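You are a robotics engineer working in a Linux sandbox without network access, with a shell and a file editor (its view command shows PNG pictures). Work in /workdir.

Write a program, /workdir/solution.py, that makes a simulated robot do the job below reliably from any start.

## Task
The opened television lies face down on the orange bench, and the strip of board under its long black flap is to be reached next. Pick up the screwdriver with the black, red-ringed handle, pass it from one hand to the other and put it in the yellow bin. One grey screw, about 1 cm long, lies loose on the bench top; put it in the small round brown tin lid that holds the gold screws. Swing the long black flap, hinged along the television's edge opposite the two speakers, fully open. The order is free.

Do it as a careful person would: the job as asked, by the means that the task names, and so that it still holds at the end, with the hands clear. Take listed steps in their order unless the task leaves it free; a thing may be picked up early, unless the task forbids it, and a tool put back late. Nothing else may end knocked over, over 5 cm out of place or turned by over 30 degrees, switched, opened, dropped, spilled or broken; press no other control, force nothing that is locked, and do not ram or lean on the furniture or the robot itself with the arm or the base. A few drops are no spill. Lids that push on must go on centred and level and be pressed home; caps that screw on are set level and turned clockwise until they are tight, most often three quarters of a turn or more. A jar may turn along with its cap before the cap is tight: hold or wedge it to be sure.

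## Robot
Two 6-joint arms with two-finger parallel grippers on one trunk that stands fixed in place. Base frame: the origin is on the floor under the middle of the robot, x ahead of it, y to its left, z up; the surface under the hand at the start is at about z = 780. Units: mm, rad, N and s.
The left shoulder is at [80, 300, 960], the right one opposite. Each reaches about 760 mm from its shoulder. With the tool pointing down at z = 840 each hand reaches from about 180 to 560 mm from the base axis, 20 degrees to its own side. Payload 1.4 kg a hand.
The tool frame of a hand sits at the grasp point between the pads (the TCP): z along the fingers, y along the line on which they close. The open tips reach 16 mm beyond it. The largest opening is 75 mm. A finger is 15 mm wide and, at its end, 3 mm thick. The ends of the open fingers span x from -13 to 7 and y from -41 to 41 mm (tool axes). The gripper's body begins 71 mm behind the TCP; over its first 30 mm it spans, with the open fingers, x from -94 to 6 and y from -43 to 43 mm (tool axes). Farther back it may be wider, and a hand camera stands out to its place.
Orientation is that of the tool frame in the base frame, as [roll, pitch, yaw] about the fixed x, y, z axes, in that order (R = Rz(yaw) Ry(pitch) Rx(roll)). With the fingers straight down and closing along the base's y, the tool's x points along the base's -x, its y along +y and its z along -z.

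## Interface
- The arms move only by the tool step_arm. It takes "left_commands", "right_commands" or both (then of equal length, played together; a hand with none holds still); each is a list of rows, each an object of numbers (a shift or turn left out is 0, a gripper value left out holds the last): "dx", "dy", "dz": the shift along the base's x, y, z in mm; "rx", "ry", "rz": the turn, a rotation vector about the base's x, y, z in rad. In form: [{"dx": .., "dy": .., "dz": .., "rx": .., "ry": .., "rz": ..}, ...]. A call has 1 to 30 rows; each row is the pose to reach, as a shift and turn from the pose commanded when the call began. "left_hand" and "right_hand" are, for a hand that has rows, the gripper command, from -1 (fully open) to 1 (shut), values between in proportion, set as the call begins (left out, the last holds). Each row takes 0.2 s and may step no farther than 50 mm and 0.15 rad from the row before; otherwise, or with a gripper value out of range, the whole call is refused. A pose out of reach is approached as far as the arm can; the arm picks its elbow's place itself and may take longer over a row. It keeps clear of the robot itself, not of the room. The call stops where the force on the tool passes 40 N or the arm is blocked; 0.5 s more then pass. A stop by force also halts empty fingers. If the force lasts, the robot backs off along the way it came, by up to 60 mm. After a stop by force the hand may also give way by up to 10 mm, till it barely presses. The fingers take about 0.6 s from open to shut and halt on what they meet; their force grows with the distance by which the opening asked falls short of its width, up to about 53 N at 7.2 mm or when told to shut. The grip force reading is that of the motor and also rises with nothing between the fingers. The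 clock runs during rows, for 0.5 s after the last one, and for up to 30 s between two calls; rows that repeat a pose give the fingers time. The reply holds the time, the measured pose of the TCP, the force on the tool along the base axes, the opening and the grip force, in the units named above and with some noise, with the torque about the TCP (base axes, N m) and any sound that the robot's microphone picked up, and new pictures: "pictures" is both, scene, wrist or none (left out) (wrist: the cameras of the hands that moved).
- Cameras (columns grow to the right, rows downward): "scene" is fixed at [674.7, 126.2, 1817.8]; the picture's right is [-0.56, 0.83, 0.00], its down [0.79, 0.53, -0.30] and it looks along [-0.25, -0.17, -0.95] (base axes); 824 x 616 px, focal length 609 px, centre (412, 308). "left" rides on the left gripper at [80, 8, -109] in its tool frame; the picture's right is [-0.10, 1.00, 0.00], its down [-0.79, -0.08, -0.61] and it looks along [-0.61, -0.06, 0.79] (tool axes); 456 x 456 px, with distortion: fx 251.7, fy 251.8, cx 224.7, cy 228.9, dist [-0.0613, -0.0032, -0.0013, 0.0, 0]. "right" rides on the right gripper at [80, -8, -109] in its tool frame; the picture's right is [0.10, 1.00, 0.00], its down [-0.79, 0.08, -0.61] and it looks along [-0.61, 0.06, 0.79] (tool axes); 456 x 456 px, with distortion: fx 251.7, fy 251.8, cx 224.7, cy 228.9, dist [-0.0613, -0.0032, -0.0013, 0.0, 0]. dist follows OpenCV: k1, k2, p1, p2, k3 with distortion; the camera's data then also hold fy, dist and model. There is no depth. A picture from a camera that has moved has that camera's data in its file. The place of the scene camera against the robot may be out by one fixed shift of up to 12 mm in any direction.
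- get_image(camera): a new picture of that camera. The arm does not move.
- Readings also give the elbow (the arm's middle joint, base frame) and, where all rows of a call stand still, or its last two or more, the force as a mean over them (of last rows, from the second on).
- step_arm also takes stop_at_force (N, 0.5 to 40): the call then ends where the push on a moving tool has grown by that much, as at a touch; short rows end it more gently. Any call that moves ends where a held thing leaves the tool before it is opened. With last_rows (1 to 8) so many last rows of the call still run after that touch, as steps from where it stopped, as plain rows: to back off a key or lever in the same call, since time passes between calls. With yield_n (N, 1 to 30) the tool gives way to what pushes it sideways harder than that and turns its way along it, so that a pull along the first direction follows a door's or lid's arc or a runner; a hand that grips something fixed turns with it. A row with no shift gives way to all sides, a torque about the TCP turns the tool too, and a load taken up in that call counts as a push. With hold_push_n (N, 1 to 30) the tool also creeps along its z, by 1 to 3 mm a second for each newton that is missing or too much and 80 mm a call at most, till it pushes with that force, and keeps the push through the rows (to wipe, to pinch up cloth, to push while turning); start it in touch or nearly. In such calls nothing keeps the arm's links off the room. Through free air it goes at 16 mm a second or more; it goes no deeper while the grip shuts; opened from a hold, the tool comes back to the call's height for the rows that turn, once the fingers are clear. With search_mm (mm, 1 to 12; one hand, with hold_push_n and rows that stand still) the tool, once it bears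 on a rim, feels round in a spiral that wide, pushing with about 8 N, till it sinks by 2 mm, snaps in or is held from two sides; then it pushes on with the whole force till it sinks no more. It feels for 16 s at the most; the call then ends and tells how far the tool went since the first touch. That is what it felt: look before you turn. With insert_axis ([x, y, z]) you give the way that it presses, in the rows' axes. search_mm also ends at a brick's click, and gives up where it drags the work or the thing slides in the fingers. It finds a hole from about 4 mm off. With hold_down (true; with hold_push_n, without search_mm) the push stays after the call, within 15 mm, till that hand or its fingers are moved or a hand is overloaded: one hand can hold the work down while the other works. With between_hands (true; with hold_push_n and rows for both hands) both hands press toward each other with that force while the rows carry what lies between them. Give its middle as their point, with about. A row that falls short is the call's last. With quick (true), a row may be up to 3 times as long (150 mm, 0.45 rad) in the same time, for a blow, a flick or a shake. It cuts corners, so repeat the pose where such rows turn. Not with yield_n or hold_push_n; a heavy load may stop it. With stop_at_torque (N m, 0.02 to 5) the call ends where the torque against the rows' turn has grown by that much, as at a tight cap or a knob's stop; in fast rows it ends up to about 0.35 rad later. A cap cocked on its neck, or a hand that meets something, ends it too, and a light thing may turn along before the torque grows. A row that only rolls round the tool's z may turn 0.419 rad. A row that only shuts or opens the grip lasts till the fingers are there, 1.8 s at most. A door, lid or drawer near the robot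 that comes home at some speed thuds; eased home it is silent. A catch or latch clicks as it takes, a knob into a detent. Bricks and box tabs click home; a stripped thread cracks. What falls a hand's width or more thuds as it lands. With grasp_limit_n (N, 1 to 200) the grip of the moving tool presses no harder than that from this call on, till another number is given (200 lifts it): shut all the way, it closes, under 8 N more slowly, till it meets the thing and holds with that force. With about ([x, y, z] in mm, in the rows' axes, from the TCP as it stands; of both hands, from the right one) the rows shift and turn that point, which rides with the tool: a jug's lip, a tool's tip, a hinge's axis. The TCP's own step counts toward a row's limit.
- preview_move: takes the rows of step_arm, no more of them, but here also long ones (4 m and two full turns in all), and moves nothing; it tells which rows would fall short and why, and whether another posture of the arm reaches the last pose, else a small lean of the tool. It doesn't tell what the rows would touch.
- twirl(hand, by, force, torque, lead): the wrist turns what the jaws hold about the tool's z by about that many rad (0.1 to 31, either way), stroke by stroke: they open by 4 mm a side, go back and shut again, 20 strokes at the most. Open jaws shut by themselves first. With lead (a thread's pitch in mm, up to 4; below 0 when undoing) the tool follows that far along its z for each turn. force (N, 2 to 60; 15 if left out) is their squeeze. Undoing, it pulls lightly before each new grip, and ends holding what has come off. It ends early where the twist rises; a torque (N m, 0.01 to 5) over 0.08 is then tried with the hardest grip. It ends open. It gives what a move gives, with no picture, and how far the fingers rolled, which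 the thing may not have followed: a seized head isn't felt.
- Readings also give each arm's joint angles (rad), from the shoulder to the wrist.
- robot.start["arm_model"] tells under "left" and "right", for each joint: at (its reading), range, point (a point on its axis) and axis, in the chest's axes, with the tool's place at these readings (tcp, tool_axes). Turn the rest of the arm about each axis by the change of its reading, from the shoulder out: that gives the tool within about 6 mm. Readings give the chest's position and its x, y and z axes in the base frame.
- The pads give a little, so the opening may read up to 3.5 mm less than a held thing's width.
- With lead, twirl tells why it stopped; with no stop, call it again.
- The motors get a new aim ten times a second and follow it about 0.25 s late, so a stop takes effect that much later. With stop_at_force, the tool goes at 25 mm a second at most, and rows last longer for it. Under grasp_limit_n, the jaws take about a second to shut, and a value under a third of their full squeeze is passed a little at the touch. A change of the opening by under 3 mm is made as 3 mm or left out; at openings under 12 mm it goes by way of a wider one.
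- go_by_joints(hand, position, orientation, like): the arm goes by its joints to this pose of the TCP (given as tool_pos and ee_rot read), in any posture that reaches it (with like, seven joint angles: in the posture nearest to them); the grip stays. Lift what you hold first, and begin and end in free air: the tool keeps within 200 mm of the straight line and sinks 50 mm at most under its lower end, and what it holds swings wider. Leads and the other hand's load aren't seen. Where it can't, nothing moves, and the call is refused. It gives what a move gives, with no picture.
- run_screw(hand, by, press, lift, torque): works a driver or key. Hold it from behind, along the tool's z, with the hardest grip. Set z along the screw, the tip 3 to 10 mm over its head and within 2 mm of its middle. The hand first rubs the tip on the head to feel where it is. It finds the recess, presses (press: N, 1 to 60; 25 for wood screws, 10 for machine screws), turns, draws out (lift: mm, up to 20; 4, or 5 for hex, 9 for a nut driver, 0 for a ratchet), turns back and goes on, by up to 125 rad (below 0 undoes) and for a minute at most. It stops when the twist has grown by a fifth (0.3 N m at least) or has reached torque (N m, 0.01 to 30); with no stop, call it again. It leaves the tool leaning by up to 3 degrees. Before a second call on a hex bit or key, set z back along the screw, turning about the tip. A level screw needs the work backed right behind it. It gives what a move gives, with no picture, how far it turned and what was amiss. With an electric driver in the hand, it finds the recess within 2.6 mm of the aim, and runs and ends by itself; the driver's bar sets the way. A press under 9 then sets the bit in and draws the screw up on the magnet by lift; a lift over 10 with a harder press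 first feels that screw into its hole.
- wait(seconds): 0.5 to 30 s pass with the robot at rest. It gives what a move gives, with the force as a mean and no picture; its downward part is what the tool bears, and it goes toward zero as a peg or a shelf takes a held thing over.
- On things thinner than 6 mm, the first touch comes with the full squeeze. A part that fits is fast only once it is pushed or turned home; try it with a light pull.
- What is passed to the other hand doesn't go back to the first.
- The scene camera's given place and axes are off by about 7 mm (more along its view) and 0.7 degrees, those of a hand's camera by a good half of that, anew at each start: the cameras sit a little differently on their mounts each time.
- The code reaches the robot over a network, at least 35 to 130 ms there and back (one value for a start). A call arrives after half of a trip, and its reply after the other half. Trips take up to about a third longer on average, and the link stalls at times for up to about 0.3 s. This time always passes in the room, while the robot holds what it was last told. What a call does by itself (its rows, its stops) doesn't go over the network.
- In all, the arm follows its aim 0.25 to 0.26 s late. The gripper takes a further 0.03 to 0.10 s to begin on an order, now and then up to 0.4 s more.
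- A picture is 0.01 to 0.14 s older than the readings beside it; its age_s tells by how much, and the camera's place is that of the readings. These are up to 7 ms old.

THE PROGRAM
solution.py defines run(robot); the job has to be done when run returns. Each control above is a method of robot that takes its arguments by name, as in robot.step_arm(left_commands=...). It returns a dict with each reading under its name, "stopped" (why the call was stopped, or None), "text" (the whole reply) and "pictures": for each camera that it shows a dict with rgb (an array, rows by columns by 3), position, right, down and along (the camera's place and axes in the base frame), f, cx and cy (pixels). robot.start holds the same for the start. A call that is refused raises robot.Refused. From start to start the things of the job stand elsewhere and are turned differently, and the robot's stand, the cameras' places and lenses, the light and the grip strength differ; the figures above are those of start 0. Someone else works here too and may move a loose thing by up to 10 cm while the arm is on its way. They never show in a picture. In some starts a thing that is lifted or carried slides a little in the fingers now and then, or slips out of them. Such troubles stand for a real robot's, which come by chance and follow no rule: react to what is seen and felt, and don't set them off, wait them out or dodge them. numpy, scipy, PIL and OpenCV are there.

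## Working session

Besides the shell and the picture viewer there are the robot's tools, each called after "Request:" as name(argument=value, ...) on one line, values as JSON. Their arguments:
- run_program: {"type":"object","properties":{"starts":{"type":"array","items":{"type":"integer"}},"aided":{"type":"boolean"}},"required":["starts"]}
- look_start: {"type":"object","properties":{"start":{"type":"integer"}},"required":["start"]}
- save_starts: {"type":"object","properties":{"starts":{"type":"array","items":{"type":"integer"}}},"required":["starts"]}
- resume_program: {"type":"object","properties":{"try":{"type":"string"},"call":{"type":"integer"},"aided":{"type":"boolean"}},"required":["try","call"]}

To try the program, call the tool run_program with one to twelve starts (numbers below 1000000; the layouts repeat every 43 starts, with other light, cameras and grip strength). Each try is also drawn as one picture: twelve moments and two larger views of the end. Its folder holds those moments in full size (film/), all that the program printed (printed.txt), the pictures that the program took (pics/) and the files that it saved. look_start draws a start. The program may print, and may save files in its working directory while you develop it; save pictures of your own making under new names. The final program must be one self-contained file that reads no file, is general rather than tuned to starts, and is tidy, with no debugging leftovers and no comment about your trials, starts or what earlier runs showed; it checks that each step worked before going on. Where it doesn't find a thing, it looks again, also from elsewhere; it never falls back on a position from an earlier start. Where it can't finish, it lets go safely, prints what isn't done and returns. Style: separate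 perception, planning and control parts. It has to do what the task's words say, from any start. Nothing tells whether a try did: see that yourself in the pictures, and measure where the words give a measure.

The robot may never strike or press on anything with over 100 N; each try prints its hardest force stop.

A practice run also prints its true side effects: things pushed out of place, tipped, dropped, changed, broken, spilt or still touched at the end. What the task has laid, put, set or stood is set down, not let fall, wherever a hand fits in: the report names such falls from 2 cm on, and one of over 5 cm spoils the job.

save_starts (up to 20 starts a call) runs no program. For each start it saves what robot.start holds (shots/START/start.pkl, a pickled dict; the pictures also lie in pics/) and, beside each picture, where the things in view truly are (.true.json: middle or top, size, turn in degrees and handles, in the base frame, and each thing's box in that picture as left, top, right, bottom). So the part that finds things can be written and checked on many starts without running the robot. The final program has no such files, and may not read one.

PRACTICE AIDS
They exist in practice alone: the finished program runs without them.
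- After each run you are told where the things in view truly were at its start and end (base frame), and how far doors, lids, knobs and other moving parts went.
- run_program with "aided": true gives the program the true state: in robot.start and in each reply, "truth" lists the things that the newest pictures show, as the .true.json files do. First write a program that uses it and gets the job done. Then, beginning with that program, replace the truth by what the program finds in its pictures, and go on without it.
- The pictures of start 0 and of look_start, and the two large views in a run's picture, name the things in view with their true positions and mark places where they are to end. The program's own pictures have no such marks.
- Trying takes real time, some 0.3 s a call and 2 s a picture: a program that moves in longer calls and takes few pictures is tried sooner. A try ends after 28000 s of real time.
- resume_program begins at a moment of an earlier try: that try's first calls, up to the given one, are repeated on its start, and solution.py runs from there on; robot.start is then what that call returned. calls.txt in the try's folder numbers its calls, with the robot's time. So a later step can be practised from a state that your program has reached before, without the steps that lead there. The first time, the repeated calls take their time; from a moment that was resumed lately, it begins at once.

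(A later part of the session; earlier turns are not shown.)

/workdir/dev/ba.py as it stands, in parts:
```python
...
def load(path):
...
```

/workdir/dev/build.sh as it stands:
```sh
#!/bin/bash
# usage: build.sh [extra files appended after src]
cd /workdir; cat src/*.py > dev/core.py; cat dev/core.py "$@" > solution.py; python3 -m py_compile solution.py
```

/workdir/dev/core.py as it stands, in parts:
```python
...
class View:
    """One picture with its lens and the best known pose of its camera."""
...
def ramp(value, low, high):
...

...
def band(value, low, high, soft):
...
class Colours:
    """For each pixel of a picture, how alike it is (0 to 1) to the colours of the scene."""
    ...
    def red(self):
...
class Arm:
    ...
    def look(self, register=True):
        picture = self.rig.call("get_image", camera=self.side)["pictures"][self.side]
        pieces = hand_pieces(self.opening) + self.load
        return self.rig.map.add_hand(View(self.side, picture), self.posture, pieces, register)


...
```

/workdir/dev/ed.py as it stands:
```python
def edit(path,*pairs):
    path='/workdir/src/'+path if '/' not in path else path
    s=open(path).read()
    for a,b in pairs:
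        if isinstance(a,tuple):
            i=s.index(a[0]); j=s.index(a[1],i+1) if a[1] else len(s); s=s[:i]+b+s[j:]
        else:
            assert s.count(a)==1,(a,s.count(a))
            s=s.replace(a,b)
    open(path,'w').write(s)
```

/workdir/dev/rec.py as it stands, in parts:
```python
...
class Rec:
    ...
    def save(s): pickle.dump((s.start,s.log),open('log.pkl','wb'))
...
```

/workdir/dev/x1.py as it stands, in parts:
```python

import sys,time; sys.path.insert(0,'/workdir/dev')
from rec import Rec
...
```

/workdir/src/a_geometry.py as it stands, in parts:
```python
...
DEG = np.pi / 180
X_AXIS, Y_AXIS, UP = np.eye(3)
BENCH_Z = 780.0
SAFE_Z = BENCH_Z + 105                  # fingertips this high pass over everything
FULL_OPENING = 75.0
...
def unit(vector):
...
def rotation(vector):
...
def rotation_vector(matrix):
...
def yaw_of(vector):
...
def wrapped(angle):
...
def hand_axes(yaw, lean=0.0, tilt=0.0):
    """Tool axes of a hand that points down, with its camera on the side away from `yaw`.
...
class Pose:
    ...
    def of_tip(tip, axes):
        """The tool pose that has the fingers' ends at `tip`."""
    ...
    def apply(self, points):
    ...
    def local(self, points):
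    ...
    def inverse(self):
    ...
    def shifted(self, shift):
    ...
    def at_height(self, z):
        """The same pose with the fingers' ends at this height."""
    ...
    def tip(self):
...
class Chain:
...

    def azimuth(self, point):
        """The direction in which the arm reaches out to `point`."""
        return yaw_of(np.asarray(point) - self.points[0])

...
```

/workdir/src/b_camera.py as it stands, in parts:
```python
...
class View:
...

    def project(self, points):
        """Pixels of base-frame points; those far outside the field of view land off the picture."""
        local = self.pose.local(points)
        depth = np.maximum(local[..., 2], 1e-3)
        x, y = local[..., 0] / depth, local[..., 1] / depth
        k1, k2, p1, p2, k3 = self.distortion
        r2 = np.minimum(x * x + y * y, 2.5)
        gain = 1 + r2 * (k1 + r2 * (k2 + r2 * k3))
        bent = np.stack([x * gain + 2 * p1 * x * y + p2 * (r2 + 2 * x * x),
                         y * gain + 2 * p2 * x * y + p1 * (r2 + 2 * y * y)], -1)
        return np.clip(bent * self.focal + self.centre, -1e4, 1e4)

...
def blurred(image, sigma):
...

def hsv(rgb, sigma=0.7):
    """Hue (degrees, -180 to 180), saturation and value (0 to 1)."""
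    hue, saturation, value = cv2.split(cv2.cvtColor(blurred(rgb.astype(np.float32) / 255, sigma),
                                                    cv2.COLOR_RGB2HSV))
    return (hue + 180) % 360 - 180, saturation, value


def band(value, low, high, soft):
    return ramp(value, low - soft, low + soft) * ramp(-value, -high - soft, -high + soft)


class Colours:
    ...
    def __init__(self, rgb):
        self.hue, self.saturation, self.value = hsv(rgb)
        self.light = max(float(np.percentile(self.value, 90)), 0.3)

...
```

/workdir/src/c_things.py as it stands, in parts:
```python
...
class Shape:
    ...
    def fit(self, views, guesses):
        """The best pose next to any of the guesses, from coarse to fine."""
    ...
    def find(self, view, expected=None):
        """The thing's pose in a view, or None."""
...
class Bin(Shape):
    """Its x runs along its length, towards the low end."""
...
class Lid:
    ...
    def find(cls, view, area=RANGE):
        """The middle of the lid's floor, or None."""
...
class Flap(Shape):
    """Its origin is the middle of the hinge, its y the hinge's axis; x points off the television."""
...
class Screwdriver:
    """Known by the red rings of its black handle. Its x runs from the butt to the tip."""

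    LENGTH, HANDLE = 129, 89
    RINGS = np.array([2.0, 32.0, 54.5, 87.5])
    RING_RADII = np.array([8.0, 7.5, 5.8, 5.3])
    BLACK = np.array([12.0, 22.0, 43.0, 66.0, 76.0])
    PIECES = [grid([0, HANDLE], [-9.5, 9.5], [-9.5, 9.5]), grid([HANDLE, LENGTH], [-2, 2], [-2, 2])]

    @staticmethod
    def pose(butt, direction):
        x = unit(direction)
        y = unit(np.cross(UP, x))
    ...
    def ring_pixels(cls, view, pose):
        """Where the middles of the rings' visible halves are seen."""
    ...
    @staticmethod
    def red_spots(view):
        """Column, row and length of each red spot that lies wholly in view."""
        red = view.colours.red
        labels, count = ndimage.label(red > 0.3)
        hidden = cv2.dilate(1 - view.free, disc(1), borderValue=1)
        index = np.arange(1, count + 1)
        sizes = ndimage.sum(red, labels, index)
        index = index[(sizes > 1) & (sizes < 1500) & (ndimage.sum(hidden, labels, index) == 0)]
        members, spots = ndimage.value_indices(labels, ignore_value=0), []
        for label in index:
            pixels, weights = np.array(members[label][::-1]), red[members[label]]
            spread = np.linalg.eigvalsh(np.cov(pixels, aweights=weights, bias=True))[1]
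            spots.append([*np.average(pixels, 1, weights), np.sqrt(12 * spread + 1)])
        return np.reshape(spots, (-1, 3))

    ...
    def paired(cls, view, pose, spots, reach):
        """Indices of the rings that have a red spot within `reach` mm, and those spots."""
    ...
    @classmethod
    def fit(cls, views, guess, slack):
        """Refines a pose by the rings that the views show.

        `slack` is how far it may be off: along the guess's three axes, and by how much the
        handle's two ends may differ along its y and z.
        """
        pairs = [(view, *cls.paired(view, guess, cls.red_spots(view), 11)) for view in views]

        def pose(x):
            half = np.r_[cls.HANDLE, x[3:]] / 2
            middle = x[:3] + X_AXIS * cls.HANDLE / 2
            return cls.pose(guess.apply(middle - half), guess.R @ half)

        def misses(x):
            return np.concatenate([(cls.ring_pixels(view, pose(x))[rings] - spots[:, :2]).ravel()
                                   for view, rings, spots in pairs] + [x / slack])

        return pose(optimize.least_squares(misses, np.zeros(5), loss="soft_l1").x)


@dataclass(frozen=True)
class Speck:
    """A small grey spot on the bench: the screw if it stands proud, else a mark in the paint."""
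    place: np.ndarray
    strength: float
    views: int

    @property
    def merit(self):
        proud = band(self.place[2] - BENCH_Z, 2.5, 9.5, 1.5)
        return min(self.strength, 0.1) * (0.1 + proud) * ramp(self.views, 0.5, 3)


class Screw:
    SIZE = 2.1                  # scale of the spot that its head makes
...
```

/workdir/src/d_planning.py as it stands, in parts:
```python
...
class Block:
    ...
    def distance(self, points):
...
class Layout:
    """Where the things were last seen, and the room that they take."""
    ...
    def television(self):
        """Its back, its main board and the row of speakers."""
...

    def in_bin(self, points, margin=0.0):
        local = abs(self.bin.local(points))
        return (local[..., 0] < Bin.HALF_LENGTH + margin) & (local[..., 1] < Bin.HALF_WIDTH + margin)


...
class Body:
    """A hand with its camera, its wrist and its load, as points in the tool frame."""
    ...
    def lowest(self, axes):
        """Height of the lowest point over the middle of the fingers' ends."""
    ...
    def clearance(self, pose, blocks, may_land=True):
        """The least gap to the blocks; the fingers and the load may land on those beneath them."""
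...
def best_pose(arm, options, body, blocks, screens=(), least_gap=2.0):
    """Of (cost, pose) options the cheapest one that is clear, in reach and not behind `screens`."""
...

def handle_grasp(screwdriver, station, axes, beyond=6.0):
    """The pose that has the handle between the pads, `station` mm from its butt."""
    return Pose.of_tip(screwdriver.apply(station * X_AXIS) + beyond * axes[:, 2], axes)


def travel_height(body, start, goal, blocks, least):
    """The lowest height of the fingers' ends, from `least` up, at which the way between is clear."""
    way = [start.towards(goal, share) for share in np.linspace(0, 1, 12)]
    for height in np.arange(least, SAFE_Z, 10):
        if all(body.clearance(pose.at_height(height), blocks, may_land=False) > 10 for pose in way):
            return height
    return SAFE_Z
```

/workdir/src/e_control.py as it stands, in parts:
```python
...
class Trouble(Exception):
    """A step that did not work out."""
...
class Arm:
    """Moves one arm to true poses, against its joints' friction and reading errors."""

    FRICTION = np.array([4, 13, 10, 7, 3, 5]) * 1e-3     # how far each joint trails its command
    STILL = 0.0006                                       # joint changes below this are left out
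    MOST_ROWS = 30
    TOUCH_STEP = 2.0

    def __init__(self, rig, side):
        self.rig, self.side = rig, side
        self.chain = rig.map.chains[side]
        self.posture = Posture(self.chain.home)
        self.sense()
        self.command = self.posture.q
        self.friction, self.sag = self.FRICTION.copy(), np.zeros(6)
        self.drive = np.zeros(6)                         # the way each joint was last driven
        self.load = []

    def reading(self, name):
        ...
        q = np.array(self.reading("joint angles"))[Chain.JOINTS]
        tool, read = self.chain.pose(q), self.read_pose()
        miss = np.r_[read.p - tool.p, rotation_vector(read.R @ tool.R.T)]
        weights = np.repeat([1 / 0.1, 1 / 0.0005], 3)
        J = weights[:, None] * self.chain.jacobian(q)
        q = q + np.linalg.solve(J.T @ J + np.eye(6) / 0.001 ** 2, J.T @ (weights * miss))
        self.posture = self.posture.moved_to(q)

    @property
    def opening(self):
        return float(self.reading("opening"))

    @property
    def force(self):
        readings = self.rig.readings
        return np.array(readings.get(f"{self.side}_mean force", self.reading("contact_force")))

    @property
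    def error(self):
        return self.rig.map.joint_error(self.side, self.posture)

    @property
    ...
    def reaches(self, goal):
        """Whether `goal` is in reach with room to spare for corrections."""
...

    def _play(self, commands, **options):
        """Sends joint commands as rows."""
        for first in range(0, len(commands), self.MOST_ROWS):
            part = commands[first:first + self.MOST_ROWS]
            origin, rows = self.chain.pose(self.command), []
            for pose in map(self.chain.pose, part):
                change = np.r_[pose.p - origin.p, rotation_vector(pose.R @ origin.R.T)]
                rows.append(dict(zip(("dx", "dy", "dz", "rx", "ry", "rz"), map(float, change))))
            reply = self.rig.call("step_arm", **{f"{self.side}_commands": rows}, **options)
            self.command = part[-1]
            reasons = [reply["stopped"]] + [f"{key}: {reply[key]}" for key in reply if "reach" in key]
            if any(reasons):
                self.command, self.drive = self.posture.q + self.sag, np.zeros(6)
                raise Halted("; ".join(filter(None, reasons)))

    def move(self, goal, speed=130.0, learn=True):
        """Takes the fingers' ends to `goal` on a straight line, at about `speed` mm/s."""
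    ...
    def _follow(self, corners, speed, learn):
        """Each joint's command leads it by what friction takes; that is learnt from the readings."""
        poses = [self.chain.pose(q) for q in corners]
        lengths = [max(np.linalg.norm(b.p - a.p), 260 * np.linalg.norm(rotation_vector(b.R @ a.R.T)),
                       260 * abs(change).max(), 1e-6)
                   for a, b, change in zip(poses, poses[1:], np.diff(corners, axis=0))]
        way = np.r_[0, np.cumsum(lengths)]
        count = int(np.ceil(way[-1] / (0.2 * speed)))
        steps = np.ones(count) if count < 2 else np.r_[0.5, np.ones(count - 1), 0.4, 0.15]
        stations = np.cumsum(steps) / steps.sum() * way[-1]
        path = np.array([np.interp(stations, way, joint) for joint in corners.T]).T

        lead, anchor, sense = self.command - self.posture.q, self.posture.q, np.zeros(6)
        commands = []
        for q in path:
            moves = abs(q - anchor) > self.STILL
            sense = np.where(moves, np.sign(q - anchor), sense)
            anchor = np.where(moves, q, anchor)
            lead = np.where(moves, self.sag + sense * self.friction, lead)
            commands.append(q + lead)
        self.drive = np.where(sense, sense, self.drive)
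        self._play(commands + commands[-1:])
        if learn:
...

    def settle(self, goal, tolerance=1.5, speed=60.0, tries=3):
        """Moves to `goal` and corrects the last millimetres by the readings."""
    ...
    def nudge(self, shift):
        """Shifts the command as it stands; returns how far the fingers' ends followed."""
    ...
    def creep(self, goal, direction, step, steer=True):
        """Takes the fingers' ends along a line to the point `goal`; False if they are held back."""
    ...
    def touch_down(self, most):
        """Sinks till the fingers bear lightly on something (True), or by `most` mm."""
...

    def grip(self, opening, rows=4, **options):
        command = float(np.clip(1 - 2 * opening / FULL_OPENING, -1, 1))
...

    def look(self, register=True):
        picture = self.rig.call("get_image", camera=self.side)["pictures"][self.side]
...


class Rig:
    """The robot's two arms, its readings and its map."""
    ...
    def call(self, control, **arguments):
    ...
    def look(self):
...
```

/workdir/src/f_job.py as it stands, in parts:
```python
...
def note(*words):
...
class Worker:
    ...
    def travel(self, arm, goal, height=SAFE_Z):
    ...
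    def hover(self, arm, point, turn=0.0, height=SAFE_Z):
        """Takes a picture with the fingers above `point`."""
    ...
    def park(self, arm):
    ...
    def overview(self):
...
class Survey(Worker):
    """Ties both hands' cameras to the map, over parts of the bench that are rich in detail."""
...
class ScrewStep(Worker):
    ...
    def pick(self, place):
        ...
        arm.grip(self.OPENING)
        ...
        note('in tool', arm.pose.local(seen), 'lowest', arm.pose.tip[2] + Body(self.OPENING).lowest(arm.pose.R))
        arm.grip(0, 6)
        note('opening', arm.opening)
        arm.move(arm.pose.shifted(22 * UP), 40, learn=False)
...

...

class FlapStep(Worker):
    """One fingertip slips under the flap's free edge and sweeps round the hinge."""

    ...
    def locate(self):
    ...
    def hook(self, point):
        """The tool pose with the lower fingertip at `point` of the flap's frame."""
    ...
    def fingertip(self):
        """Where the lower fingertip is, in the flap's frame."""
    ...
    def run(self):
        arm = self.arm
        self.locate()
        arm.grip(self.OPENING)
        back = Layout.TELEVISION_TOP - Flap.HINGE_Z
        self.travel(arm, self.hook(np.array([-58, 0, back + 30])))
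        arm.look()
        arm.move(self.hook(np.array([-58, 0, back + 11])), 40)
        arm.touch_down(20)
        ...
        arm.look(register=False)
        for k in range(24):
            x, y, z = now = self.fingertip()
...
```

```bash
cd /workdir && grep -v '^  File\|^    [a-zA-Z~^]' runs/011_start2/printed.txt | head -50; python3 dev/crop.py 011_start2 left 40 199 3 0 0 456 456 0.9
```

```text
layout [656.3 267.5 804. ] [ 487.7 -417.   780. ] [ 535.5 -251.9  781. ] [-0.3  0.1 -0.3  0.5 -0.3  1.3] [-0.  -0.2  0.1 -0.5 -0.  -0.5]
flap [656.3 267.5 804. ] -> [652.5 268.9 804. ] 5.943709398376269 0.3898479865649621 0.7256942987442017
   creep 1.43 [-0.3 -0.2 17.1] [-2.   0.5  2.5]
   creep 0.9 [ 0.  -0.1 15.3] [ 0.1 -0.3  2. ]
   creep 0.51 [ 0.   0.1 14.3] [-0.3 -0.3  2. ]
   creep 1.15 [-0.6 -0.1 12. ] [-0.5 -0.7  1. ]
   creep 0.18 [-0.1 -0.2 11.6] [0.5 0.3 1.5]
   creep 0.1 [ 0.5 -0.  11.4] [-0.3 -0.5  3.1]
level 1.689981317982074 [-57.2  -0.7  -4. ]
   creep 1.14 [-10.3  -2.4   1.5] [-3.   0.4  0.3]
   creep 1.11 [-6.1  0.6  2.6] [-4.4  0.1  1.7]
   creep 1.2 [-1.2  0.3 -0.3] [-4.5  0.3  1.1]
   creep 0.01 [-1.2  0.4 -0.2] [-4.1 -0.7  0.2]
in [-41.1   0.5   2.2] [-4.1 -0.7  0.2]
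in [-42.    1.7   1.5] [-4.1 -0.7  0.2]
   creep 1.41 [-15.6  -1.5   0.8] [-3.   0.6  1.1]
   creep 0.79 [-13.3  -1.   -0.3] [-4.7  0.6  1.2]
   creep 1.14 [-9.8 -1.1 -0.4] [-4.4  0.   0.7]
   creep 0.84 [-7.3 -1.2  0. ] [-3.7 -0.5  0.4]
   creep 1.04 [-4.2 -0.2  0.2] [-5.   0.7  2.5]
   creep 0.78 [-1.8 -0.4 -0.6] [-4.6 -0.3  1.1]
   creep 0.63 [-0.7 -0.  -0.9] [-5.1 -1.2  2.2]
arc 4 22.7 -0.1 [-5.1 -1.2  2.2] [ 1.2  0.6 -2.4]
arc 7 22.2 1.0 [-1.2 -1.2 -1.7] [ 4.5 -0.5 10.9]
arc 14 21.7 -0.1 [ 0.3  1.2 -2.6] [ 4.  -0.9 12.7]
arc 21 21.6 0.9 [-1.1  0.4 -2.1] [ 4.   0.3 14.2]
arc 34 23.2 0.0 [ 0.6  0.9 -2.9] [ 4.5 -1.3 13. ]
arc 48 22.8 -0.2 [-3.2  0.3  0.9] [ 2.5 -0.1  1.5]
arc 64 24.4 -0.8 [-5.9 -0.2  1.4] [ 1.8  0.4 -1.6]
arc 78 23.7 -1.3 [-3.9  0.2  0.5] [ 1.   1.2 -3.8]
arc 89 22.3 -0.1 [-6.1  0.5  0.9] [ 0.7  1.4 -4.2]
arc 99 20.9 -0.0 [-4.6 -0.3  1. ] [ 1.4  1.5 -3.2]
arc 111 23.6 0.3 [-5.8 -0.3  1.6] [ 0.4  1.1 -4.7]
arc 123 20.9 -0.0 [-7.3  0.7  0.5] [ 0.6  1.2 -3.6]
arc 134 22.6 -0.4 [-6.9  0.   1.2] [-0.   1.6 -4. ]
arc 144 22.9 -0.1 [-4.7 -0.4  0.7] [ 0.5  1.7 -3.9]
arc 149 25.8 -0.5 [-0.8 -0.4  1.4] [-1.6  2.2 -8.2]
arc 150 27.2 -0.9 [-0.5 -1.3  3. ] [ -7.8   3.1 -18. ]
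arc 153 28.2 -1.2 [ 1.3 -1.5  4.1] [-12.1   3.9 -24. ]
arc 154 28.4 -1.1 [ 2.  -1.6  4. ] [-16.6   4.8 -30.3]
arc 155 27.2 -0.9 [ 0.9 -2.2  4.9] [-20.3   5.5 -35.8]
arc 157 26.9 -0.8 [ 0.7 -1.7  5.7] [-24.    6.1 -40.9]
Traceback (most recent call last):
Refused: row 1 steps farther than a row can; nothing moved

The above exception was the direct cause of the following exception:

Traceback (most recent call last):
8
```

View /workdir/v/m.png

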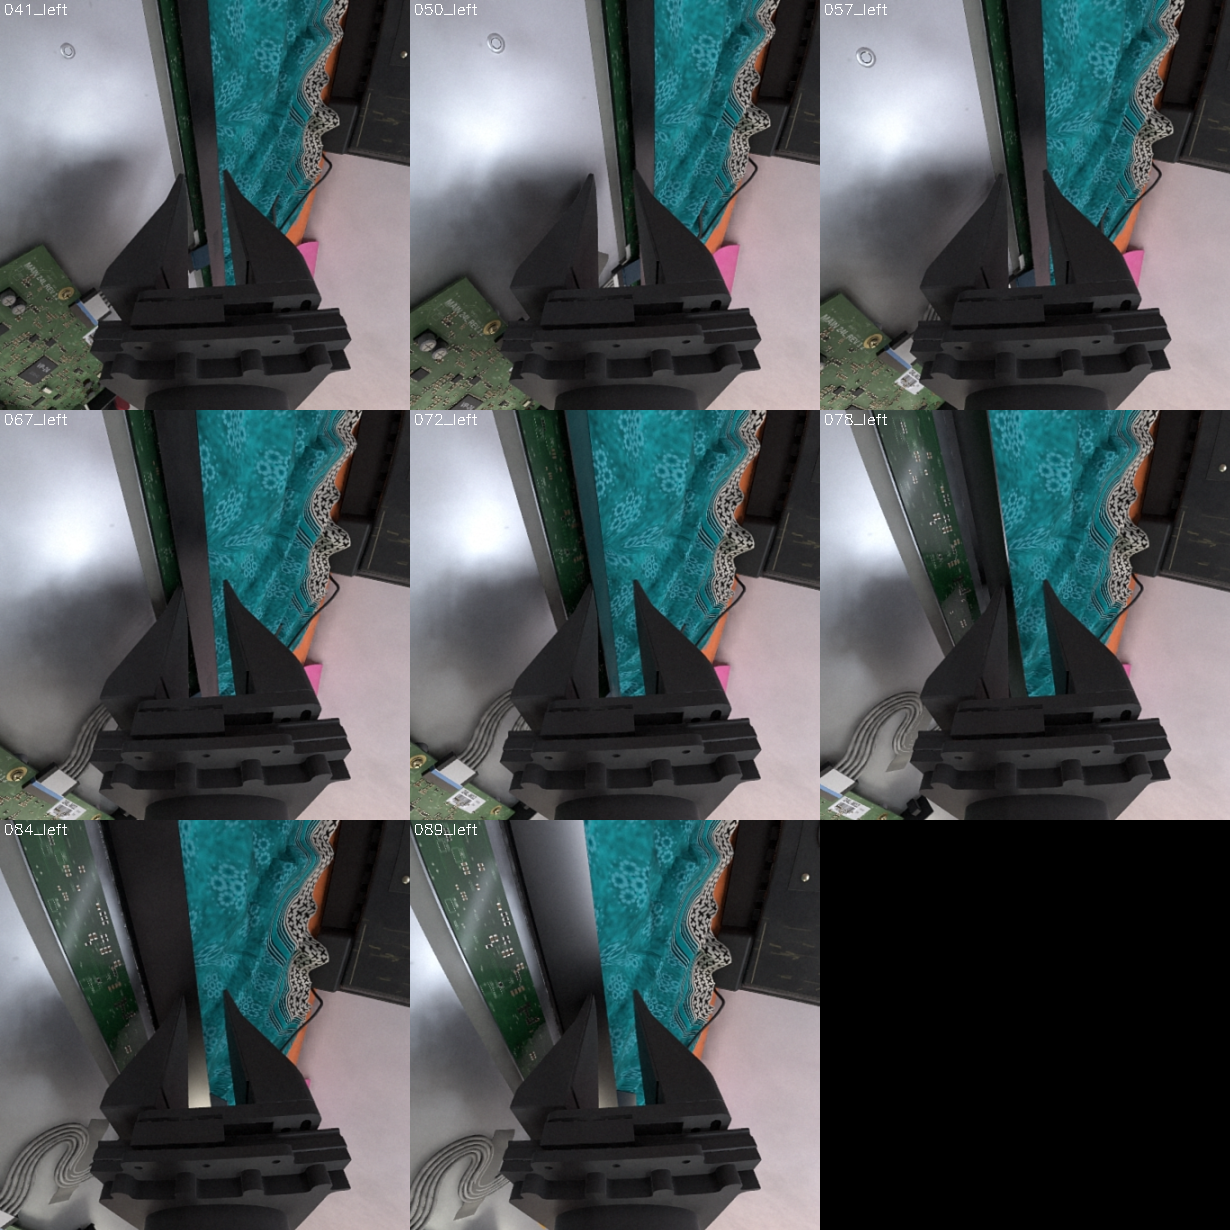

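```bash
cd /workdir && python3 - <<'E'
import sys; sys.path.insert(0,'/workdir/dev')
from ed import edit
edit('e_control.py',
(('    def _play(','            reply = self.rig.call("step_arm"'),'''    def _play(self, targets, **options):
        """Sends joint commands as rows."""
        commands = []
        for a, b in zip([self.command] + targets, targets):
            commands += list(np.linspace(a, b, int(self.distance(a, b) / self.LONGEST_ROW) + 2)[1:])
        for first in range(0, len(commands), self.MOST_ROWS):
            part = commands[first:first + self.MOST_ROWS]
            origin, rows = self.chain.pose(self.command), []
            for pose in map(self.chain.pose, part):
                change = np.r_[pose.p - origin.p, rotation_vector(pose.R @ origin.R.T)]
                rows.append(dict(zip(("dx", "dy", "dz", "rx", "ry", "rz"), map(float, change))))
'''),
('self.distance(a, b)','self.chain.distance(a, b)'),
('    MOST_ROWS = 30\n','    MOST_ROWS, LONGEST_ROW = 30, 36\n'),
(('        poses = [self.chain.pose(q) for q in corners]','        way = np.r_'),'''        lengths = [self.chain.distance(a, b) + 1e-6 for a, b in zip(corners, corners[1:])]
'''),
('''    @property
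    def force(self):''','''    @property
    def holding(self):
        return self.shut and self.opening > 0.8

    @property
    def force(self):'''),
('''        self.load = []
''','''        self.shut, self.load = False, []
'''),
(('    def grip(','    def look('),'''    def grip(self, opening):
        """Sets the opening; 0 shuts the fingers on what is between them."""
        self.shut, self.load = opening == 0, []
        command = float(np.clip(1 - 2 * opening / FULL_OPENING, -1, 1))
        self._play([self.command] * 4, **{f"{self.side}_hand": command})

'''))
edit('a_geometry.py',
('''    def azimuth(self, point):''','''    def distance(self, a, b):
        """The length of the way between two postures, with turns counted as arcs."""
        start, end = self.pose(a), self.pose(b)
        turn = max(np.linalg.norm(rotation_vector(end.R @ start.R.T)), abs(b - a).max())
        return max(np.linalg.norm(end.p - start.p), 260 * turn)

    def azimuth(self, point):'''))
edit('b_camera.py',
('''    def project(self, points):''','''    def from_tool(self):
        """This hand camera's view with the tool frame in place of the base frame."""
        view = copy(self)
        view.pose = self.tool.inverse() @ self.pose
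        return view

    def project(self, points):'''))
edit('c_things.py',
('''    def red_spots(view):
        """Column, row and length of each red spot that lies wholly in view."""''','''    def red_spots(view, whole=True):
        """Column, row and length of each red spot; with `whole`, of those wholly in view."""'''),
('''borderValue=1)
        index''','''borderValue=1) * whole
        index'''),
('''    def fit(cls, views, guess, slack):''','''    def fit(cls, views, guess, slack, whole=True):'''),
('''cls.paired(view, guess, cls.red_spots(view), 11)) for view in views]''','''cls.paired(view, guess, cls.red_spots(view, whole), 11)) for view in views]'''),
('''        return pose(optimize.least_squares(misses, np.zeros(5), loss="soft_l1").x)
''','''        return pose(optimize.least_squares(misses, np.zeros(5), loss="soft_l1").x)

    @classmethod
    def track(cls, view, guess, slack):
        """The pose near `guess`, though it may have slid lengthwise, that a view shows; or None."""
        spots, best, best_score = cls.red_spots(view, whole=False), None, 0.9
        for slide in (0, -9, 9, -18, 18):
            pose = cls.fit([view], guess.shifted(slide * guess.R[:, 0]), slack, whole=False)
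            rings, seen = cls.paired(view, pose, spots, 4)
            misses = np.linalg.norm(cls.ring_pixels(view, pose)[rings] - seen[:, :2], axis=1)
            moved = np.linalg.norm(pose.p - guess.p) + 50 * np.linalg.norm(pose.R[:, 0] - guess.R[:, 0])
            score = np.sum(1 / (1 + misses ** 2 / 9)) - moved / 40
            if score > best_score:
                best, best_score = pose, score
                cls.last = (rings, misses.round(1), round(moved, 1))
        return best
'''))
edit('d_planning.py',
('''    def in_bin(''','''    def floor_at(self, point):
        """The height of the surface under a point: the television's back, or the bench."""
        on_top = any(block.distance([[*point[:2], BENCH_Z]])[0] < 0 for block in self.television())
        return self.TELEVISION_TOP if on_top else BENCH_Z

    def in_bin('''),
(('def handle_grasp(','def travel_height('),'''def handle_grasp(screwdriver, station, axes, beyond=6.5):
    """The pose that has the handle between the pads, `station` mm from its butt."""
    return Pose.of_tip(screwdriver.apply(station * X_AXIS) + beyond * axes[:, 2], axes)


def handle_options(arm, screwdriver, stations):
    """Grasps of a lying screwdriver; `stations` has one for each way round that the hand can be."""
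    options = []
    for (way, station), lean, tilt in product(stations.items(), range(-10, 31, 10), range(-30, 31, 10)):
        yaw = yaw_of(-way * screwdriver.R[:, 0])
        turn = wrapped(yaw - arm.chain.azimuth(screwdriver.p)) / DEG
        cost = (turn / 90) ** 2 + (lean / 15) ** 2 + (tilt / 15) ** 2 + 3 * (way < 0)
        axes = hand_axes(yaw, lean * DEG, tilt * DEG)
        options.append((cost, handle_grasp(screwdriver, station, axes, 6.5 - abs(tilt) / 5)))
    return options


def holding_level(held, station, point, axes):
    """The tool pose for a held screwdriver with its `station` at `point`.

    `axes` are those of a hand that would hold it squarely across its fingers.
    """
    along = held.R[:, 0] * np.sign(held.R[0, 0])
    across = unit(Y_AXIS - along * along[1])
    tool = axes @ np.array([along, across, np.cross(along, across)])
    return Pose(point - tool @ held.apply(station * X_AXIS), tool)


def bin_options(arm, bin, held):
    """Tool poses that lay a held screwdriver on the floor of the bin."""
    options = []
    for half_turn, skew, shift, pitch, tilt in product((0, 180), (-20, 0, 20), (-12, 0, 12),
                                                       (-8, 0, 8), (-10, 0, 10)):
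        yaw = bin.yaw + (half_turn + skew) * DEG
        turn = wrapped(yaw - arm.chain.azimuth(bin.p)) / DEG
        point = bin.apply([shift, 0, Bin.WALL + Screwdriver.RADIUS + abs(pitch)])
        pose = holding_level(held, Screwdriver.LENGTH / 2, point, hand_axes(yaw, pitch * DEG, tilt * DEG))
        options.append(((turn / 90) ** 2 + abs(skew) / 20 + abs(shift) / 24 + abs(pitch) / 3
                        + abs(tilt) / 10, pose))
    return options


@dataclass(frozen=True)
class Handover:
    """Both hands hold the handle from above, each tilted to its own side, at its two ends."""
    giver: Pose
    taker_axes: np.ndarray

    TILT, TAKER_LEAN = 50 * DEG, 18 * DEG
    HEIGHT = BENCH_Z + 80

    @classmethod
    def plan(cls, giver, taker, layout, held, station):
        """Over the bare part of the television, low and as far from its edge as the arms allow."""
        body, blocks = Body(giver.opening, giver.load), layout.blocks()
        middle = layout.flap.apply([-200, -215, 0])
        for back, pitch, rise in product(range(0, 160, 20), (0, 10), (0, 20, 40)):
            point = np.array([middle[0] - back, middle[1], cls.HEIGHT + rise])
            giver_axes, taker_axes = (rotation(-Y_AXIS * pitch * DEG) @ hand_axes(0, 0, side * cls.TILT)
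                                      for side in (-1, 1))
            pose = holding_level(held, Screwdriver.HANDLE / 2, point, giver_axes)
            lean = cls.TAKER_LEAN + max(np.arcsin(-pose.R[:, 2] @ giver_axes[:, 0]), 0)
            taker_axes = taker_axes @ rotation(-Y_AXIS * lean)
            grasp = handle_grasp(pose @ held, station, taker_axes)
            if (giver.reaches(pose) and taker.reaches(grasp)
                    and body.clearance(pose, blocks, may_land=False) > 8
                    and Body(FULL_OPENING / 2).clearance(grasp, blocks, may_land=False) > 8):
                return cls(pose, taker_axes)
        raise Trouble("the hands have no clear place to meet")


'''))
edit('c_things.py',('    LENGTH, HANDLE = 129, 89\n','    LENGTH, HANDLE, RADIUS = 129, 89, 9.5\n'))
edit('f_job.py',
('        arm.grip(0, 6)\n','        arm.grip(0)\n'),
(('        for k in range(24):','        arm.move(self.hook(np.array([-5'),'''        stalls, angle = 0, -np.inf
        for k in range(30):
            x, y, z = now = self.fingertip()
            before, angle = angle, np.arctan2(z, -x)
            stalls += angle > 132 * DEG and angle - before < 4.5 * DEG
            note('arc', round(angle / DEG), round(np.hypot(x, z), 1), round(y, 1), arm.force,
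                 arm.chain.pose(arm.command).tip - arm.chain.pose(arm.posture.q).tip)
            if angle > 160 * DEG or stalls == 2:
                break
            radius = self.RADIUS if angle < 132 * DEG else np.hypot(x, z)
            stride = 14 * DEG if angle < 120 * DEG else 8 * DEG
            arm.nudge(self.layout.flap.R @ (Flap.across(angle + stride, radius) - now))
'''),
('''        self.locate()
        self.park(arm)
''','''        for along in (-90, 110):
            self.hover(self.arm, self.layout.flap.apply([30, along, 0]))
        self.park(arm)
'''),
('class FlapStep(','''class ScrewdriverStep(Worker):
    NAME = "the screwdriver is not in the yellow bin"
    OPENING = 38
    BUTT, NECK = 16, 72
    LYING = [10, 10, 3, 10, 3]
    HELD = [8, 1.5, 5, 1.5, 15]
    OFFERED = [8, 8, 8, 4, 4]

    def __init__(self, rig, layout):
        super().__init__(rig, layout)
        self.held = None                # its pose in the frame of the tool that holds it
        self.passed = False

    def spot(self, view):
        """Its pose, if this view shows it lying on the television or the bench."""
        for floor in (Layout.TELEVISION_TOP, BENCH_Z):
            pose = Screwdriver.find(view, floor + Screwdriver.RADIUS)
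            if pose is not None:
                middle = pose.apply(Screwdriver.HANDLE / 2 * X_AXIS)
                rise = self.layout.floor_at(middle) + Screwdriver.RADIUS - middle[2]
                ray = middle - view.pose.p
                return pose.shifted(ray * rise / ray[2])

    def feel(self, arm):
        """Looks how it sits in the fingers."""
        if not arm.holding:
            raise Trouble("the screwdriver is not in the hand")
        view = arm.look(register=False).from_tool()
        seen = Screwdriver.track(view, self.held, self.HELD)
        note('feel', arm.opening, self.held.p, seen and (seen.p, seen.R[:, 0] * 57.3, Screwdriver.last))
        self.hold(arm, seen or self.held)

    def hold(self, arm, held):
        self.held = held
        arm.load = [held.apply(piece) for piece in Screwdriver.PIECES]

    def pick(self, arm, pose):
        stations = {1: self.BUTT, -1: self.NECK} if arm is self.left else {1: self.NECK, -1: 44}
        grasp = best_pose(arm, handle_options(arm, pose, stations), Body(self.OPENING), self.layout.blocks())
        note('sd', pose.p, pose.yaw / DEG, 'grasp', grasp.tip, grasp.R[:, 2], grasp.yaw / DEG)
        arm.grip(self.OPENING)
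        self.travel(arm, grasp.at_height(SAFE_Z))
        views = []
        for rise in (35, 8):
            views.append(arm.look())
            seen = Screwdriver.fit(views, self.spot(views[-1]), self.LYING)
            note('  seen', seen.p, seen.yaw / DEG, seen.R[2, 0] / DEG)
            grasp, pose = seen @ pose.inverse() @ grasp, seen
            arm.move(grasp.shifted(rise * UP), 60)
        arm.creep(grasp.tip, -UP, 3)
        arm.look()
        note('  at', arm.pose.tip - grasp.tip)
        held = arm.pose.inverse() @ pose
        arm.grip(0)
        self.hold(arm, Screwdriver.pose(held.p * [1, 0, 1], held.R[:, 0] * [1, 0, 1]))
        arm.move(arm.pose.shifted(30 * UP), 50)
        self.feel(arm)

    def hand_over(self):
        giver, taker = self.left, self.right
        station = self.NECK if self.held.R[0, 0] > 0 else self.BUTT
        plan = Handover.plan(giver, taker, self.layout, self.held, station)
        note('handover', plan.giver.tip, plan.giver.R[:, 2], plan.taker_axes[:, 2])
        self.travel(giver, plan.giver, plan.giver.tip[2])
        self.feel(giver)
        taker.grip(self.OPENING + 6)
        pose = giver.pose @ self.held
        grasp = handle_grasp(pose, station, plan.taker_axes)
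        self.travel(taker, grasp.shifted(-60 * grasp.R[:, 2]))
        for back in (25, 0, 0):
            seen = Screwdriver.track(taker.look(register=False), pose, self.OFFERED)
            note('  offered', pose.p, seen and (seen.p - pose.p, seen.R[:, 0] * 57.3, Screwdriver.last))
            pose = seen or pose
            grasp = handle_grasp(pose, station, plan.taker_axes, 9)
            taker.settle(grasp.shifted(-back * grasp.R[:, 2]), 2.5, 50, 1)
        held = taker.pose.inverse() @ pose
        note('  in taker', held.apply(station * X_AXIS))
        taker.grip(0)
        note('  openings', giver.opening, taker.opening, giver.force, taker.force)
        giver.look(register=False)
        self.hold(taker, Screwdriver.pose(held.p * [1, 0, 1], held.R[:, 0] * [1, 0, 1]))
        giver.grip(self.OPENING)
        self.passed = True
        giver.move(giver.pose.shifted(-60 * giver.pose.R[:, 2]), 60)
        self.feel(taker)
        self.park(giver)

    def put(self):
        arm, layout = self.right, self.layout
        self.overview()
        body = Body(30, arm.load)
        release = best_pose(arm, bin_options(arm, layout.bin, self.held), body, layout.blocks())
        height = BENCH_Z + Bin.HEIGHT + 18 - body.lowest(release.R)
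        note('release', release.tip, release.R[:, 2], release.yaw / DEG, height, body.clearance(release, layout.blocks()))
        self.travel(arm, release.at_height(height), height)
        self.feel(arm)
        view, before = arm.look(), layout.bin
        sighting = Bin().fit([view, self.rig.look()], [before])
        note('bin', before.p, before.yaw / DEG, sighting.pose.p, sighting.pose.yaw / DEG, sighting.clarity, sighting.seen)
        layout.bin = sighting.pose
        body = Body(30, arm.load)
        release = best_pose(arm, bin_options(arm, layout.bin, self.held), body, layout.blocks())
        arm.move(release.at_height(height), 60)
        arm.move(release.shifted(12 * UP), 60)
        arm.look(register=False)
        arm.touch_down(22)
        note('set down', arm.pose.tip, (arm.pose @ self.held).p)
        arm.grip(30)
        arm.move(arm.pose.at_height(SAFE_Z), 60)
        view = arm.look()
        pose = self.spot(view)
        note('lies', pose and layout.bin.local(pose.apply([64, 0, 0])))

    def run(self):
        pose = self.spot(self.overview())
        self.pick(self.left, pose)
        self.hand_over()
        self.put()
        self.park(self.right)


class FlapStep('''))
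E
cat > dev/x2.py <<'E'

import sys,time; sys.path.insert(0,'/workdir/dev')
from rec import Rec
np.set_printoptions(precision=1,suppress=True,linewidth=170)
def work(robot):
    rig=Rig(robot); layout=Layout()
    Survey(rig,layout).run(); w=ScrewdriverStep(rig,layout); w.park(w.right); w.run(); FlapStep(rig,layout).run()
def run(robot):
    r=Rec(robot)
    try: work(r)
    finally: r.save()
E
sed -i "/note('   creep'/d" src/e_control.py
dev/build.sh dev/x2.py
```

```text
(no output)
```

Request:
run_program(starts=[2], aided=true)

```text
start 2: the program crashed; ended at 54 s after 24 calls; force stops 0; side effects: none; picture: runs/012_start2/film.png
truly, at the start (base frame, mm): black cross-head screwdriver middle [437.0, 36.0, 807.0], turned -150.0 degrees; salvage bin middle [486.0, -417.0, 817.0], turned 24.0 degrees; spare screw middle [471.0, -111.0, 784.0], turned -147.0 degrees; tin lid middle [534.0, -254.0, 784.0], turned 63.0 degrees; source board cover middle [638.0, 261.0, 808.0], turned to -0.0 degrees (shut 0.0, open 130.0); speaker lead plug middle [396.0, 285.0, 808.0], turned 170.0 degrees; key lead middle [388.0, 296.0, 802.0]; key lead plug middle [434.0, 289.0, 808.0], turned 169.0 degrees; left speaker lead middle [364.0, 312.0, 806.0]; backlight lead plug middle [455.0, 291.0, 808.0], turned 170.0 degrees; tape over the leads middle [445.0, 320.0, 800.0], its own corners [[410.0, 304.0, 799.0], [484.0, 320.0, 799.0], [481.0, 336.0, 799.0], [406.0, 320.0, 799.0]], 100% lying open; board screw middle [387.0, 238.0, 804.0], turned -85.0 degrees; right speaker lead middle [377.0, 232.0, 803.0]; tape on the bracket middle [350.0, 242.0, 801.0], its own corners [[338.0, 281.0, 801.0], [345.0, 201.0, 801.0], [363.0, 203.0, 801.0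], [355.0, 283.0, 801.0]], 100% lying open; left speaker middle [327.0, 354.0, 813.0], turned -85.0 degrees; television bezel middle [483.0, 252.0, 789.0], turned -85.0 degrees
truly, at the end (base frame, mm): black cross-head screwdriver middle [437.0, 36.0, 807.0], turned -150.0 degrees; salvage bin middle [486.0, -417.0, 817.0], turned 24.0 degrees; spare screw middle [471.0, -111.0, 784.0], turned -147.0 degrees; tin lid middle [534.0, -254.0, 784.0], turned 63.0 degrees; source board cover middle [638.0, 261.0, 808.0], turned to -0.0 degrees (shut 0.0, open 130.0); left speaker middle [327.0, 354.0, 813.0], turned -85.0 degrees; backlight lead middle [409.0, 417.0, 801.0]; tape on the backlight lead middle [420.0, 450.0, 799.0], its own corners [[388.0, 431.0, 799.0], [456.0, 453.0, 799.0], [451.0, 469.0, 799.0], [383.0, 447.0, 799.0]], 100% lying open; left speaker lead middle [364.0, 312.0, 806.0]; key lead middle [388.0, 296.0, 802.0]; speaker lead plug middle [396.0, 285.0, 808.0], turned 170.0 degrees; tape over the leads middle [445.0, 320.0, 800.0], its own corners [[410.0, 304.0, 799.0], [484.0, 320.0, 799.0], [481.0, 336.0, 799.0], [406.0, 320.0, 799.0]], 100% lying open; tape on the bracket middle [350.0, 242.0, 801.0], its own corners [[338.0, 281.0, 801.0], [345.0, 201.0, 801.0], [363.0, 203.0, 801.0], [355.0, 283.0, 801.0]], 100% lying open; key lead plug middle [434.0, 289.0, 808.0], turned 169.0 degrees; key and sensor board middle [319.0, 236.0, 795.0], turned -85.0 degrees; backlight lead plug middle [455.0, 291.0, 808.0], turned 170.0 degrees
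truly, parts that move: source board cover turns from 0 (shut) to 130 (open) degrees: -0 at the start, -0 to -0 on the way, -0 at the end
layout [656.5 265.4 804. ] [ 485.4 -416.9  780. ] [ 534.4 -252.6  781. ] [-0.3  0.1 -0.3  0.5 -0.4  1.2] [-0.  -0.2  0.2 -0.5 -0.  -0.2]
Traceback (most recent call last):
  File "solution.py", line 1861, in run
    try: work(r)
         ~~~~^^^
  File "solution.py", line 1858, in work
    Survey(rig,layout).run(); w=ScrewdriverStep(rig,layout); w.park(w.right); w.run(); FlapStep(rig,layout).run()
                                                                              ~~~~~^^
  File "solution.py", line 1772, in run
    self.pick(self.left, pose)
    ~~~~~~~~~^^^^^^^^^^^^^^^^^
  File "solution.py", line 1695, in pick
    grasp = best_pose(arm, handle_options(arm, pose, stations), Body(self.OPENING), self.layout.blocks())
                           ~~~~~~~~~~~~~~^^^^^^^^^^^^^^^^^^^^^
  File "solution.py", line 1210, in handle_options
    yaw = yaw_of(-way * screwdriver.R[:, 0])
                        ^^^^^^^^^^^^^
AttributeError: 'NoneType' object has no attribute 'R'
```

```bash
cd /workdir && ls runs/012_start2/pics/*scene.png && python3 dev/crop.py 012_start2 scene 20 199 1 330 170 250 170 4
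```

```text
runs/012_start2/pics/000_scene.png
runs/012_start2/pics/006_scene.png
runs/012_start2/pics/031_scene.png
1
```

View /workdir/v/m.png

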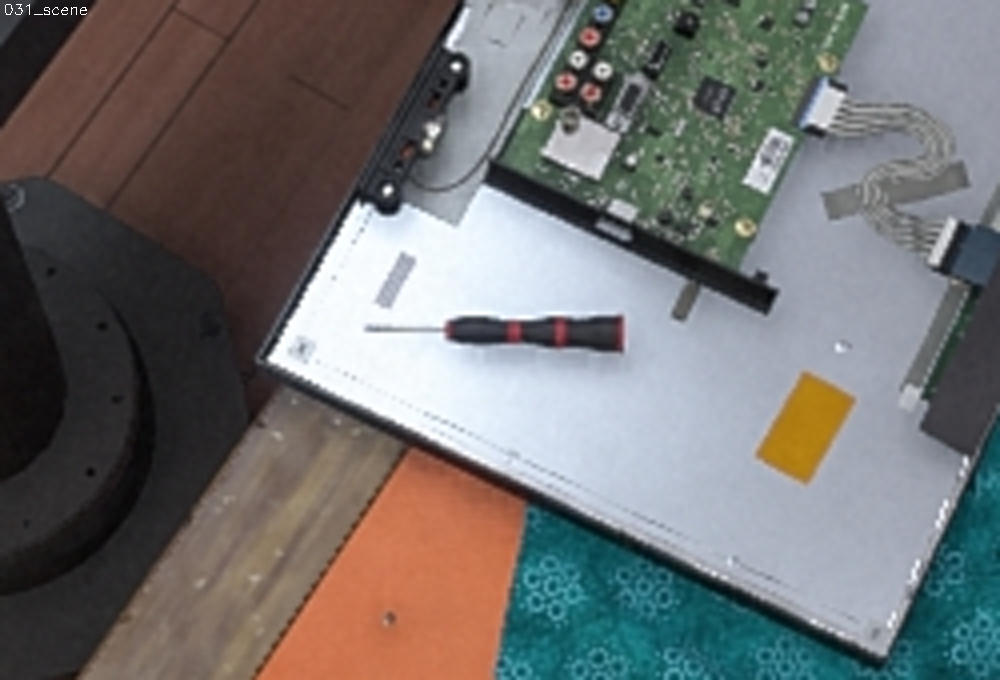

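```bash
cd /workdir && cat > dev/d7.py <<'E'
import sys,pickle; sys.path.insert(0,'/workdir/dev')
from core import *
np.set_printoptions(precision=2,suppress=True,linewidth=170)
s,log=pickle.load(open('/workdir/runs/012_start2/log.pkl','rb'))
v=View('scene',[o for n,k,o in log if n=='get_image' and k['camera']=='scene'][-1]['pictures']['scene'])
sp=Screwdriver.red_spots(v); m=(abs(sp[:,0]-460)<40)&(abs(sp[:,1]-252)<12); print(len(sp),sp[m])
print(Screwdriver.find(v,808.5))
c=v.colours; print(c.light, c.value[252,440:490], c.red[252,440:490],c.hue[252,440:490])
E
python3 dev/d7.py
```

```text
12 [[469.67 252.63   5.21]
 [458.21 252.51   3.68]]
None
0.7223885655403137 [0.73 0.58 0.42 0.31 0.29 0.3  0.31 0.31 0.3  0.3  0.29 0.29 0.29 0.29 0.28 0.27 0.33 0.47 0.55 0.51 0.37 0.27 0.26 0.27 0.28 0.28 0.28 0.28 0.38 0.51 0.53 0.41 0.29
 0.25 0.26 0.27 0.27 0.26 0.25 0.26 0.26 0.27 0.26 0.29 0.37 0.53 0.71 0.79 0.81 0.8 ] [0.   0.   0.   0.   0.   0.   0.   0.   0.   0.   0.   0.   0.   0.   0.   0.   0.09 0.76 1.   0.91 0.41 0.   0.   0.   0.   0.   0.   0.   0.37 0.86 0.95 0.56 0.
 0.   0.   0.   0.   0.   0.   0.   0.   0.   0.   0.01 0.31 0.17 0.   0.   0.   0.  ] [ -72.68  -30.52  -26.26  -39.84  -97.04 -130.54 -135.83 -133.9  -134.67 -137.47 -136.66 -132.74 -134.17 -136.18 -129.45  -73.79  -22.92  -13.37  -11.22  -12.4   -17.31
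  -40.77 -107.8  -130.21 -131.12 -127.15 -110.85  -42.04  -15.49  -10.55  -10.53  -13.72  -26.81  -84.8  -125.92 -129.36 -127.51 -130.85 -132.11 -130.92 -131.67 -122.01
  -72.3   -24.72  -17.13  -22.26  -50.01 -120.96 -139.99 -141.99]
```

```bash
cd /workdir && cat > dev/d7.py <<'E'
import sys,pickle,json,glob; sys.path.insert(0,'/workdir/dev')
from core import *
import core
np.set_printoptions(precision=1,suppress=True,linewidth=170)
V=[]
for s in range(30):
    d=pickle.load(open(f'/workdir/shots/{s}/start.pkl','rb'))
    T=[t for c in ('scene','left','right') for t in json.load(open(f'/workdir/shots/{s}/pics/000_{c}.true.json'))['things'] if 'screwdriver' in t['name']]
    V.append((s,View('scene',d['pictures']['scene']),T[0]['centre']))
for r in ['012_start2','011_start2','010_start2','009_start2']:
    s,log=pickle.load(open(f'/workdir/runs/{r}/log.pkl','rb'))
    V.append((r,View('scene',[o for n,k,o in log if n=='get_image' and k['camera']=='scene'][0]['pictures']['scene']),[437,36,807]))
def old(self): return band(self.hue, -22, 7, 4) * ramp(self.saturation * self.value / self.light, 0.08, 0.35)
def wide(self): return band(self.hue, -45, 7, 4) * ramp(self.saturation * self.value / self.light, 0.06, 0.35)
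def lin(self):
    r,g,b=cv2.split(cv2.cvtColor(np.dstack([self.hue%360,self.saturation,self.value]),cv2.COLOR_HSV2RGB))
    return ramp((r-g-2.5*np.maximum(g-b,0))/self.light,0.04,0.3)
for f in (old,wide,lin):
    Colours.red=property(f); out=[]
    for s,v,c in V:
        p=Screwdriver.find(v,808.5)
        out.append(f'{s}:-' if p is None else f'{s}:{np.linalg.norm((p.apply([64,0,0])-c)[:2]):.0f}/{len(Screwdriver.paired(v,p,Screwdriver.red_spots(v),5)[0])}'+('F' if abs(wrapped(p.yaw+150*DEG))>.3 else ''))
    print(f.__name__,' '.join(out))
E
python3 dev/d7.py
```

```text
old 0:10/3 1:11/4 2:18/3 3:22/4 4:29/4 5:13/3 6:10/4 7:22/4 8:19/4 9:16/4 10:11/4 11:4/4 12:12/4 13:3/4 14:15/4 15:5/4 16:16/4 17:4/4 18:13/3 19:26/4 20:21/3 21:19/4 22:17/4 23:22/4 24:20/4 25:10/4 26:- 27:14/4 28:12/4 29:13/3 012_start2:- 011_start2:- 010_start2:- 009_start2:-
wide 0:10/3 1:11/4 2:17/3 3:23/4 4:29/4 5:13/3 6:10/4 7:22/4 8:19/4 9:16/4 10:11/4 11:4/4 12:12/4 13:3/4 14:15/4 15:5/4 16:16/4 17:4/4 18:13/4 19:26/4 20:21/3 21:19/4 22:17/4 23:22/4 24:20/4 25:10/4 26:- 27:15/4 28:12/4 29:13/3 012_start2:17/3 011_start2:17/3 010_start2:18/3 009_start2:18/3
lin 0:11/3 1:11/4 2:18/4 3:23/4 4:29/4 5:14/4 6:10/4 7:22/4 8:19/4 9:16/4 10:11/4 11:4/4 12:12/4 13:3/4 14:15/4 15:5/4 16:16/4 17:4/4 18:13/4 19:26/4 20:21/4 21:19/4 22:17/4 23:22/4 24:20/4 25:10/4 26:- 27:15/4 28:12/4 29:13/4 012_start2:17/3 011_start2:17/3 010_start2:17/3 009_start2:17/3
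```

```bash
cd /workdir && grep -n "hsv(" src/*.py; python3 - <<'E'
import sys; sys.path.insert(0,'/workdir/dev')
from ed import edit
edit('b_camera.py',
(('def hsv(','def band('),''),
('''        self.hue, self.saturation, self.value = hsv(rgb)
''','''        self.rgb = blurred(rgb.astype(np.float32) / 255, 0.7)
        hue, self.saturation, self.value = cv2.split(cv2.cvtColor(self.rgb, cv2.COLOR_RGB2HSV))
        self.hue = (hue + 180) % 360 - 180
'''),
('''        return band(self.hue, -22, 7, 4) * ramp(self.saturation * self.value / self.light, 0.08, 0.35)
''','''        red, green, blue = cv2.split(self.rgb / self.light)
        return ramp(red - green - 2.5 * np.maximum(green - blue, 0), 0.04, 0.3)
'''))
edit('f_job.py',
('''        pose = self.spot(self.overview())
        self.pick(self.left, pose)''','''        pose = self.spot(self.overview())
        pose = self.spot(self.hover(self.left, pose.apply([45, 0, 0])))
        self.pick(self.left, pose)'''))
E
dev/build.sh dev/x2.py
```

```text
src/b_camera.py:120:def hsv(rgb, sigma=0.7):
src/b_camera.py:135:        self.hue, self.saturation, self.value = hsv(rgb)
```

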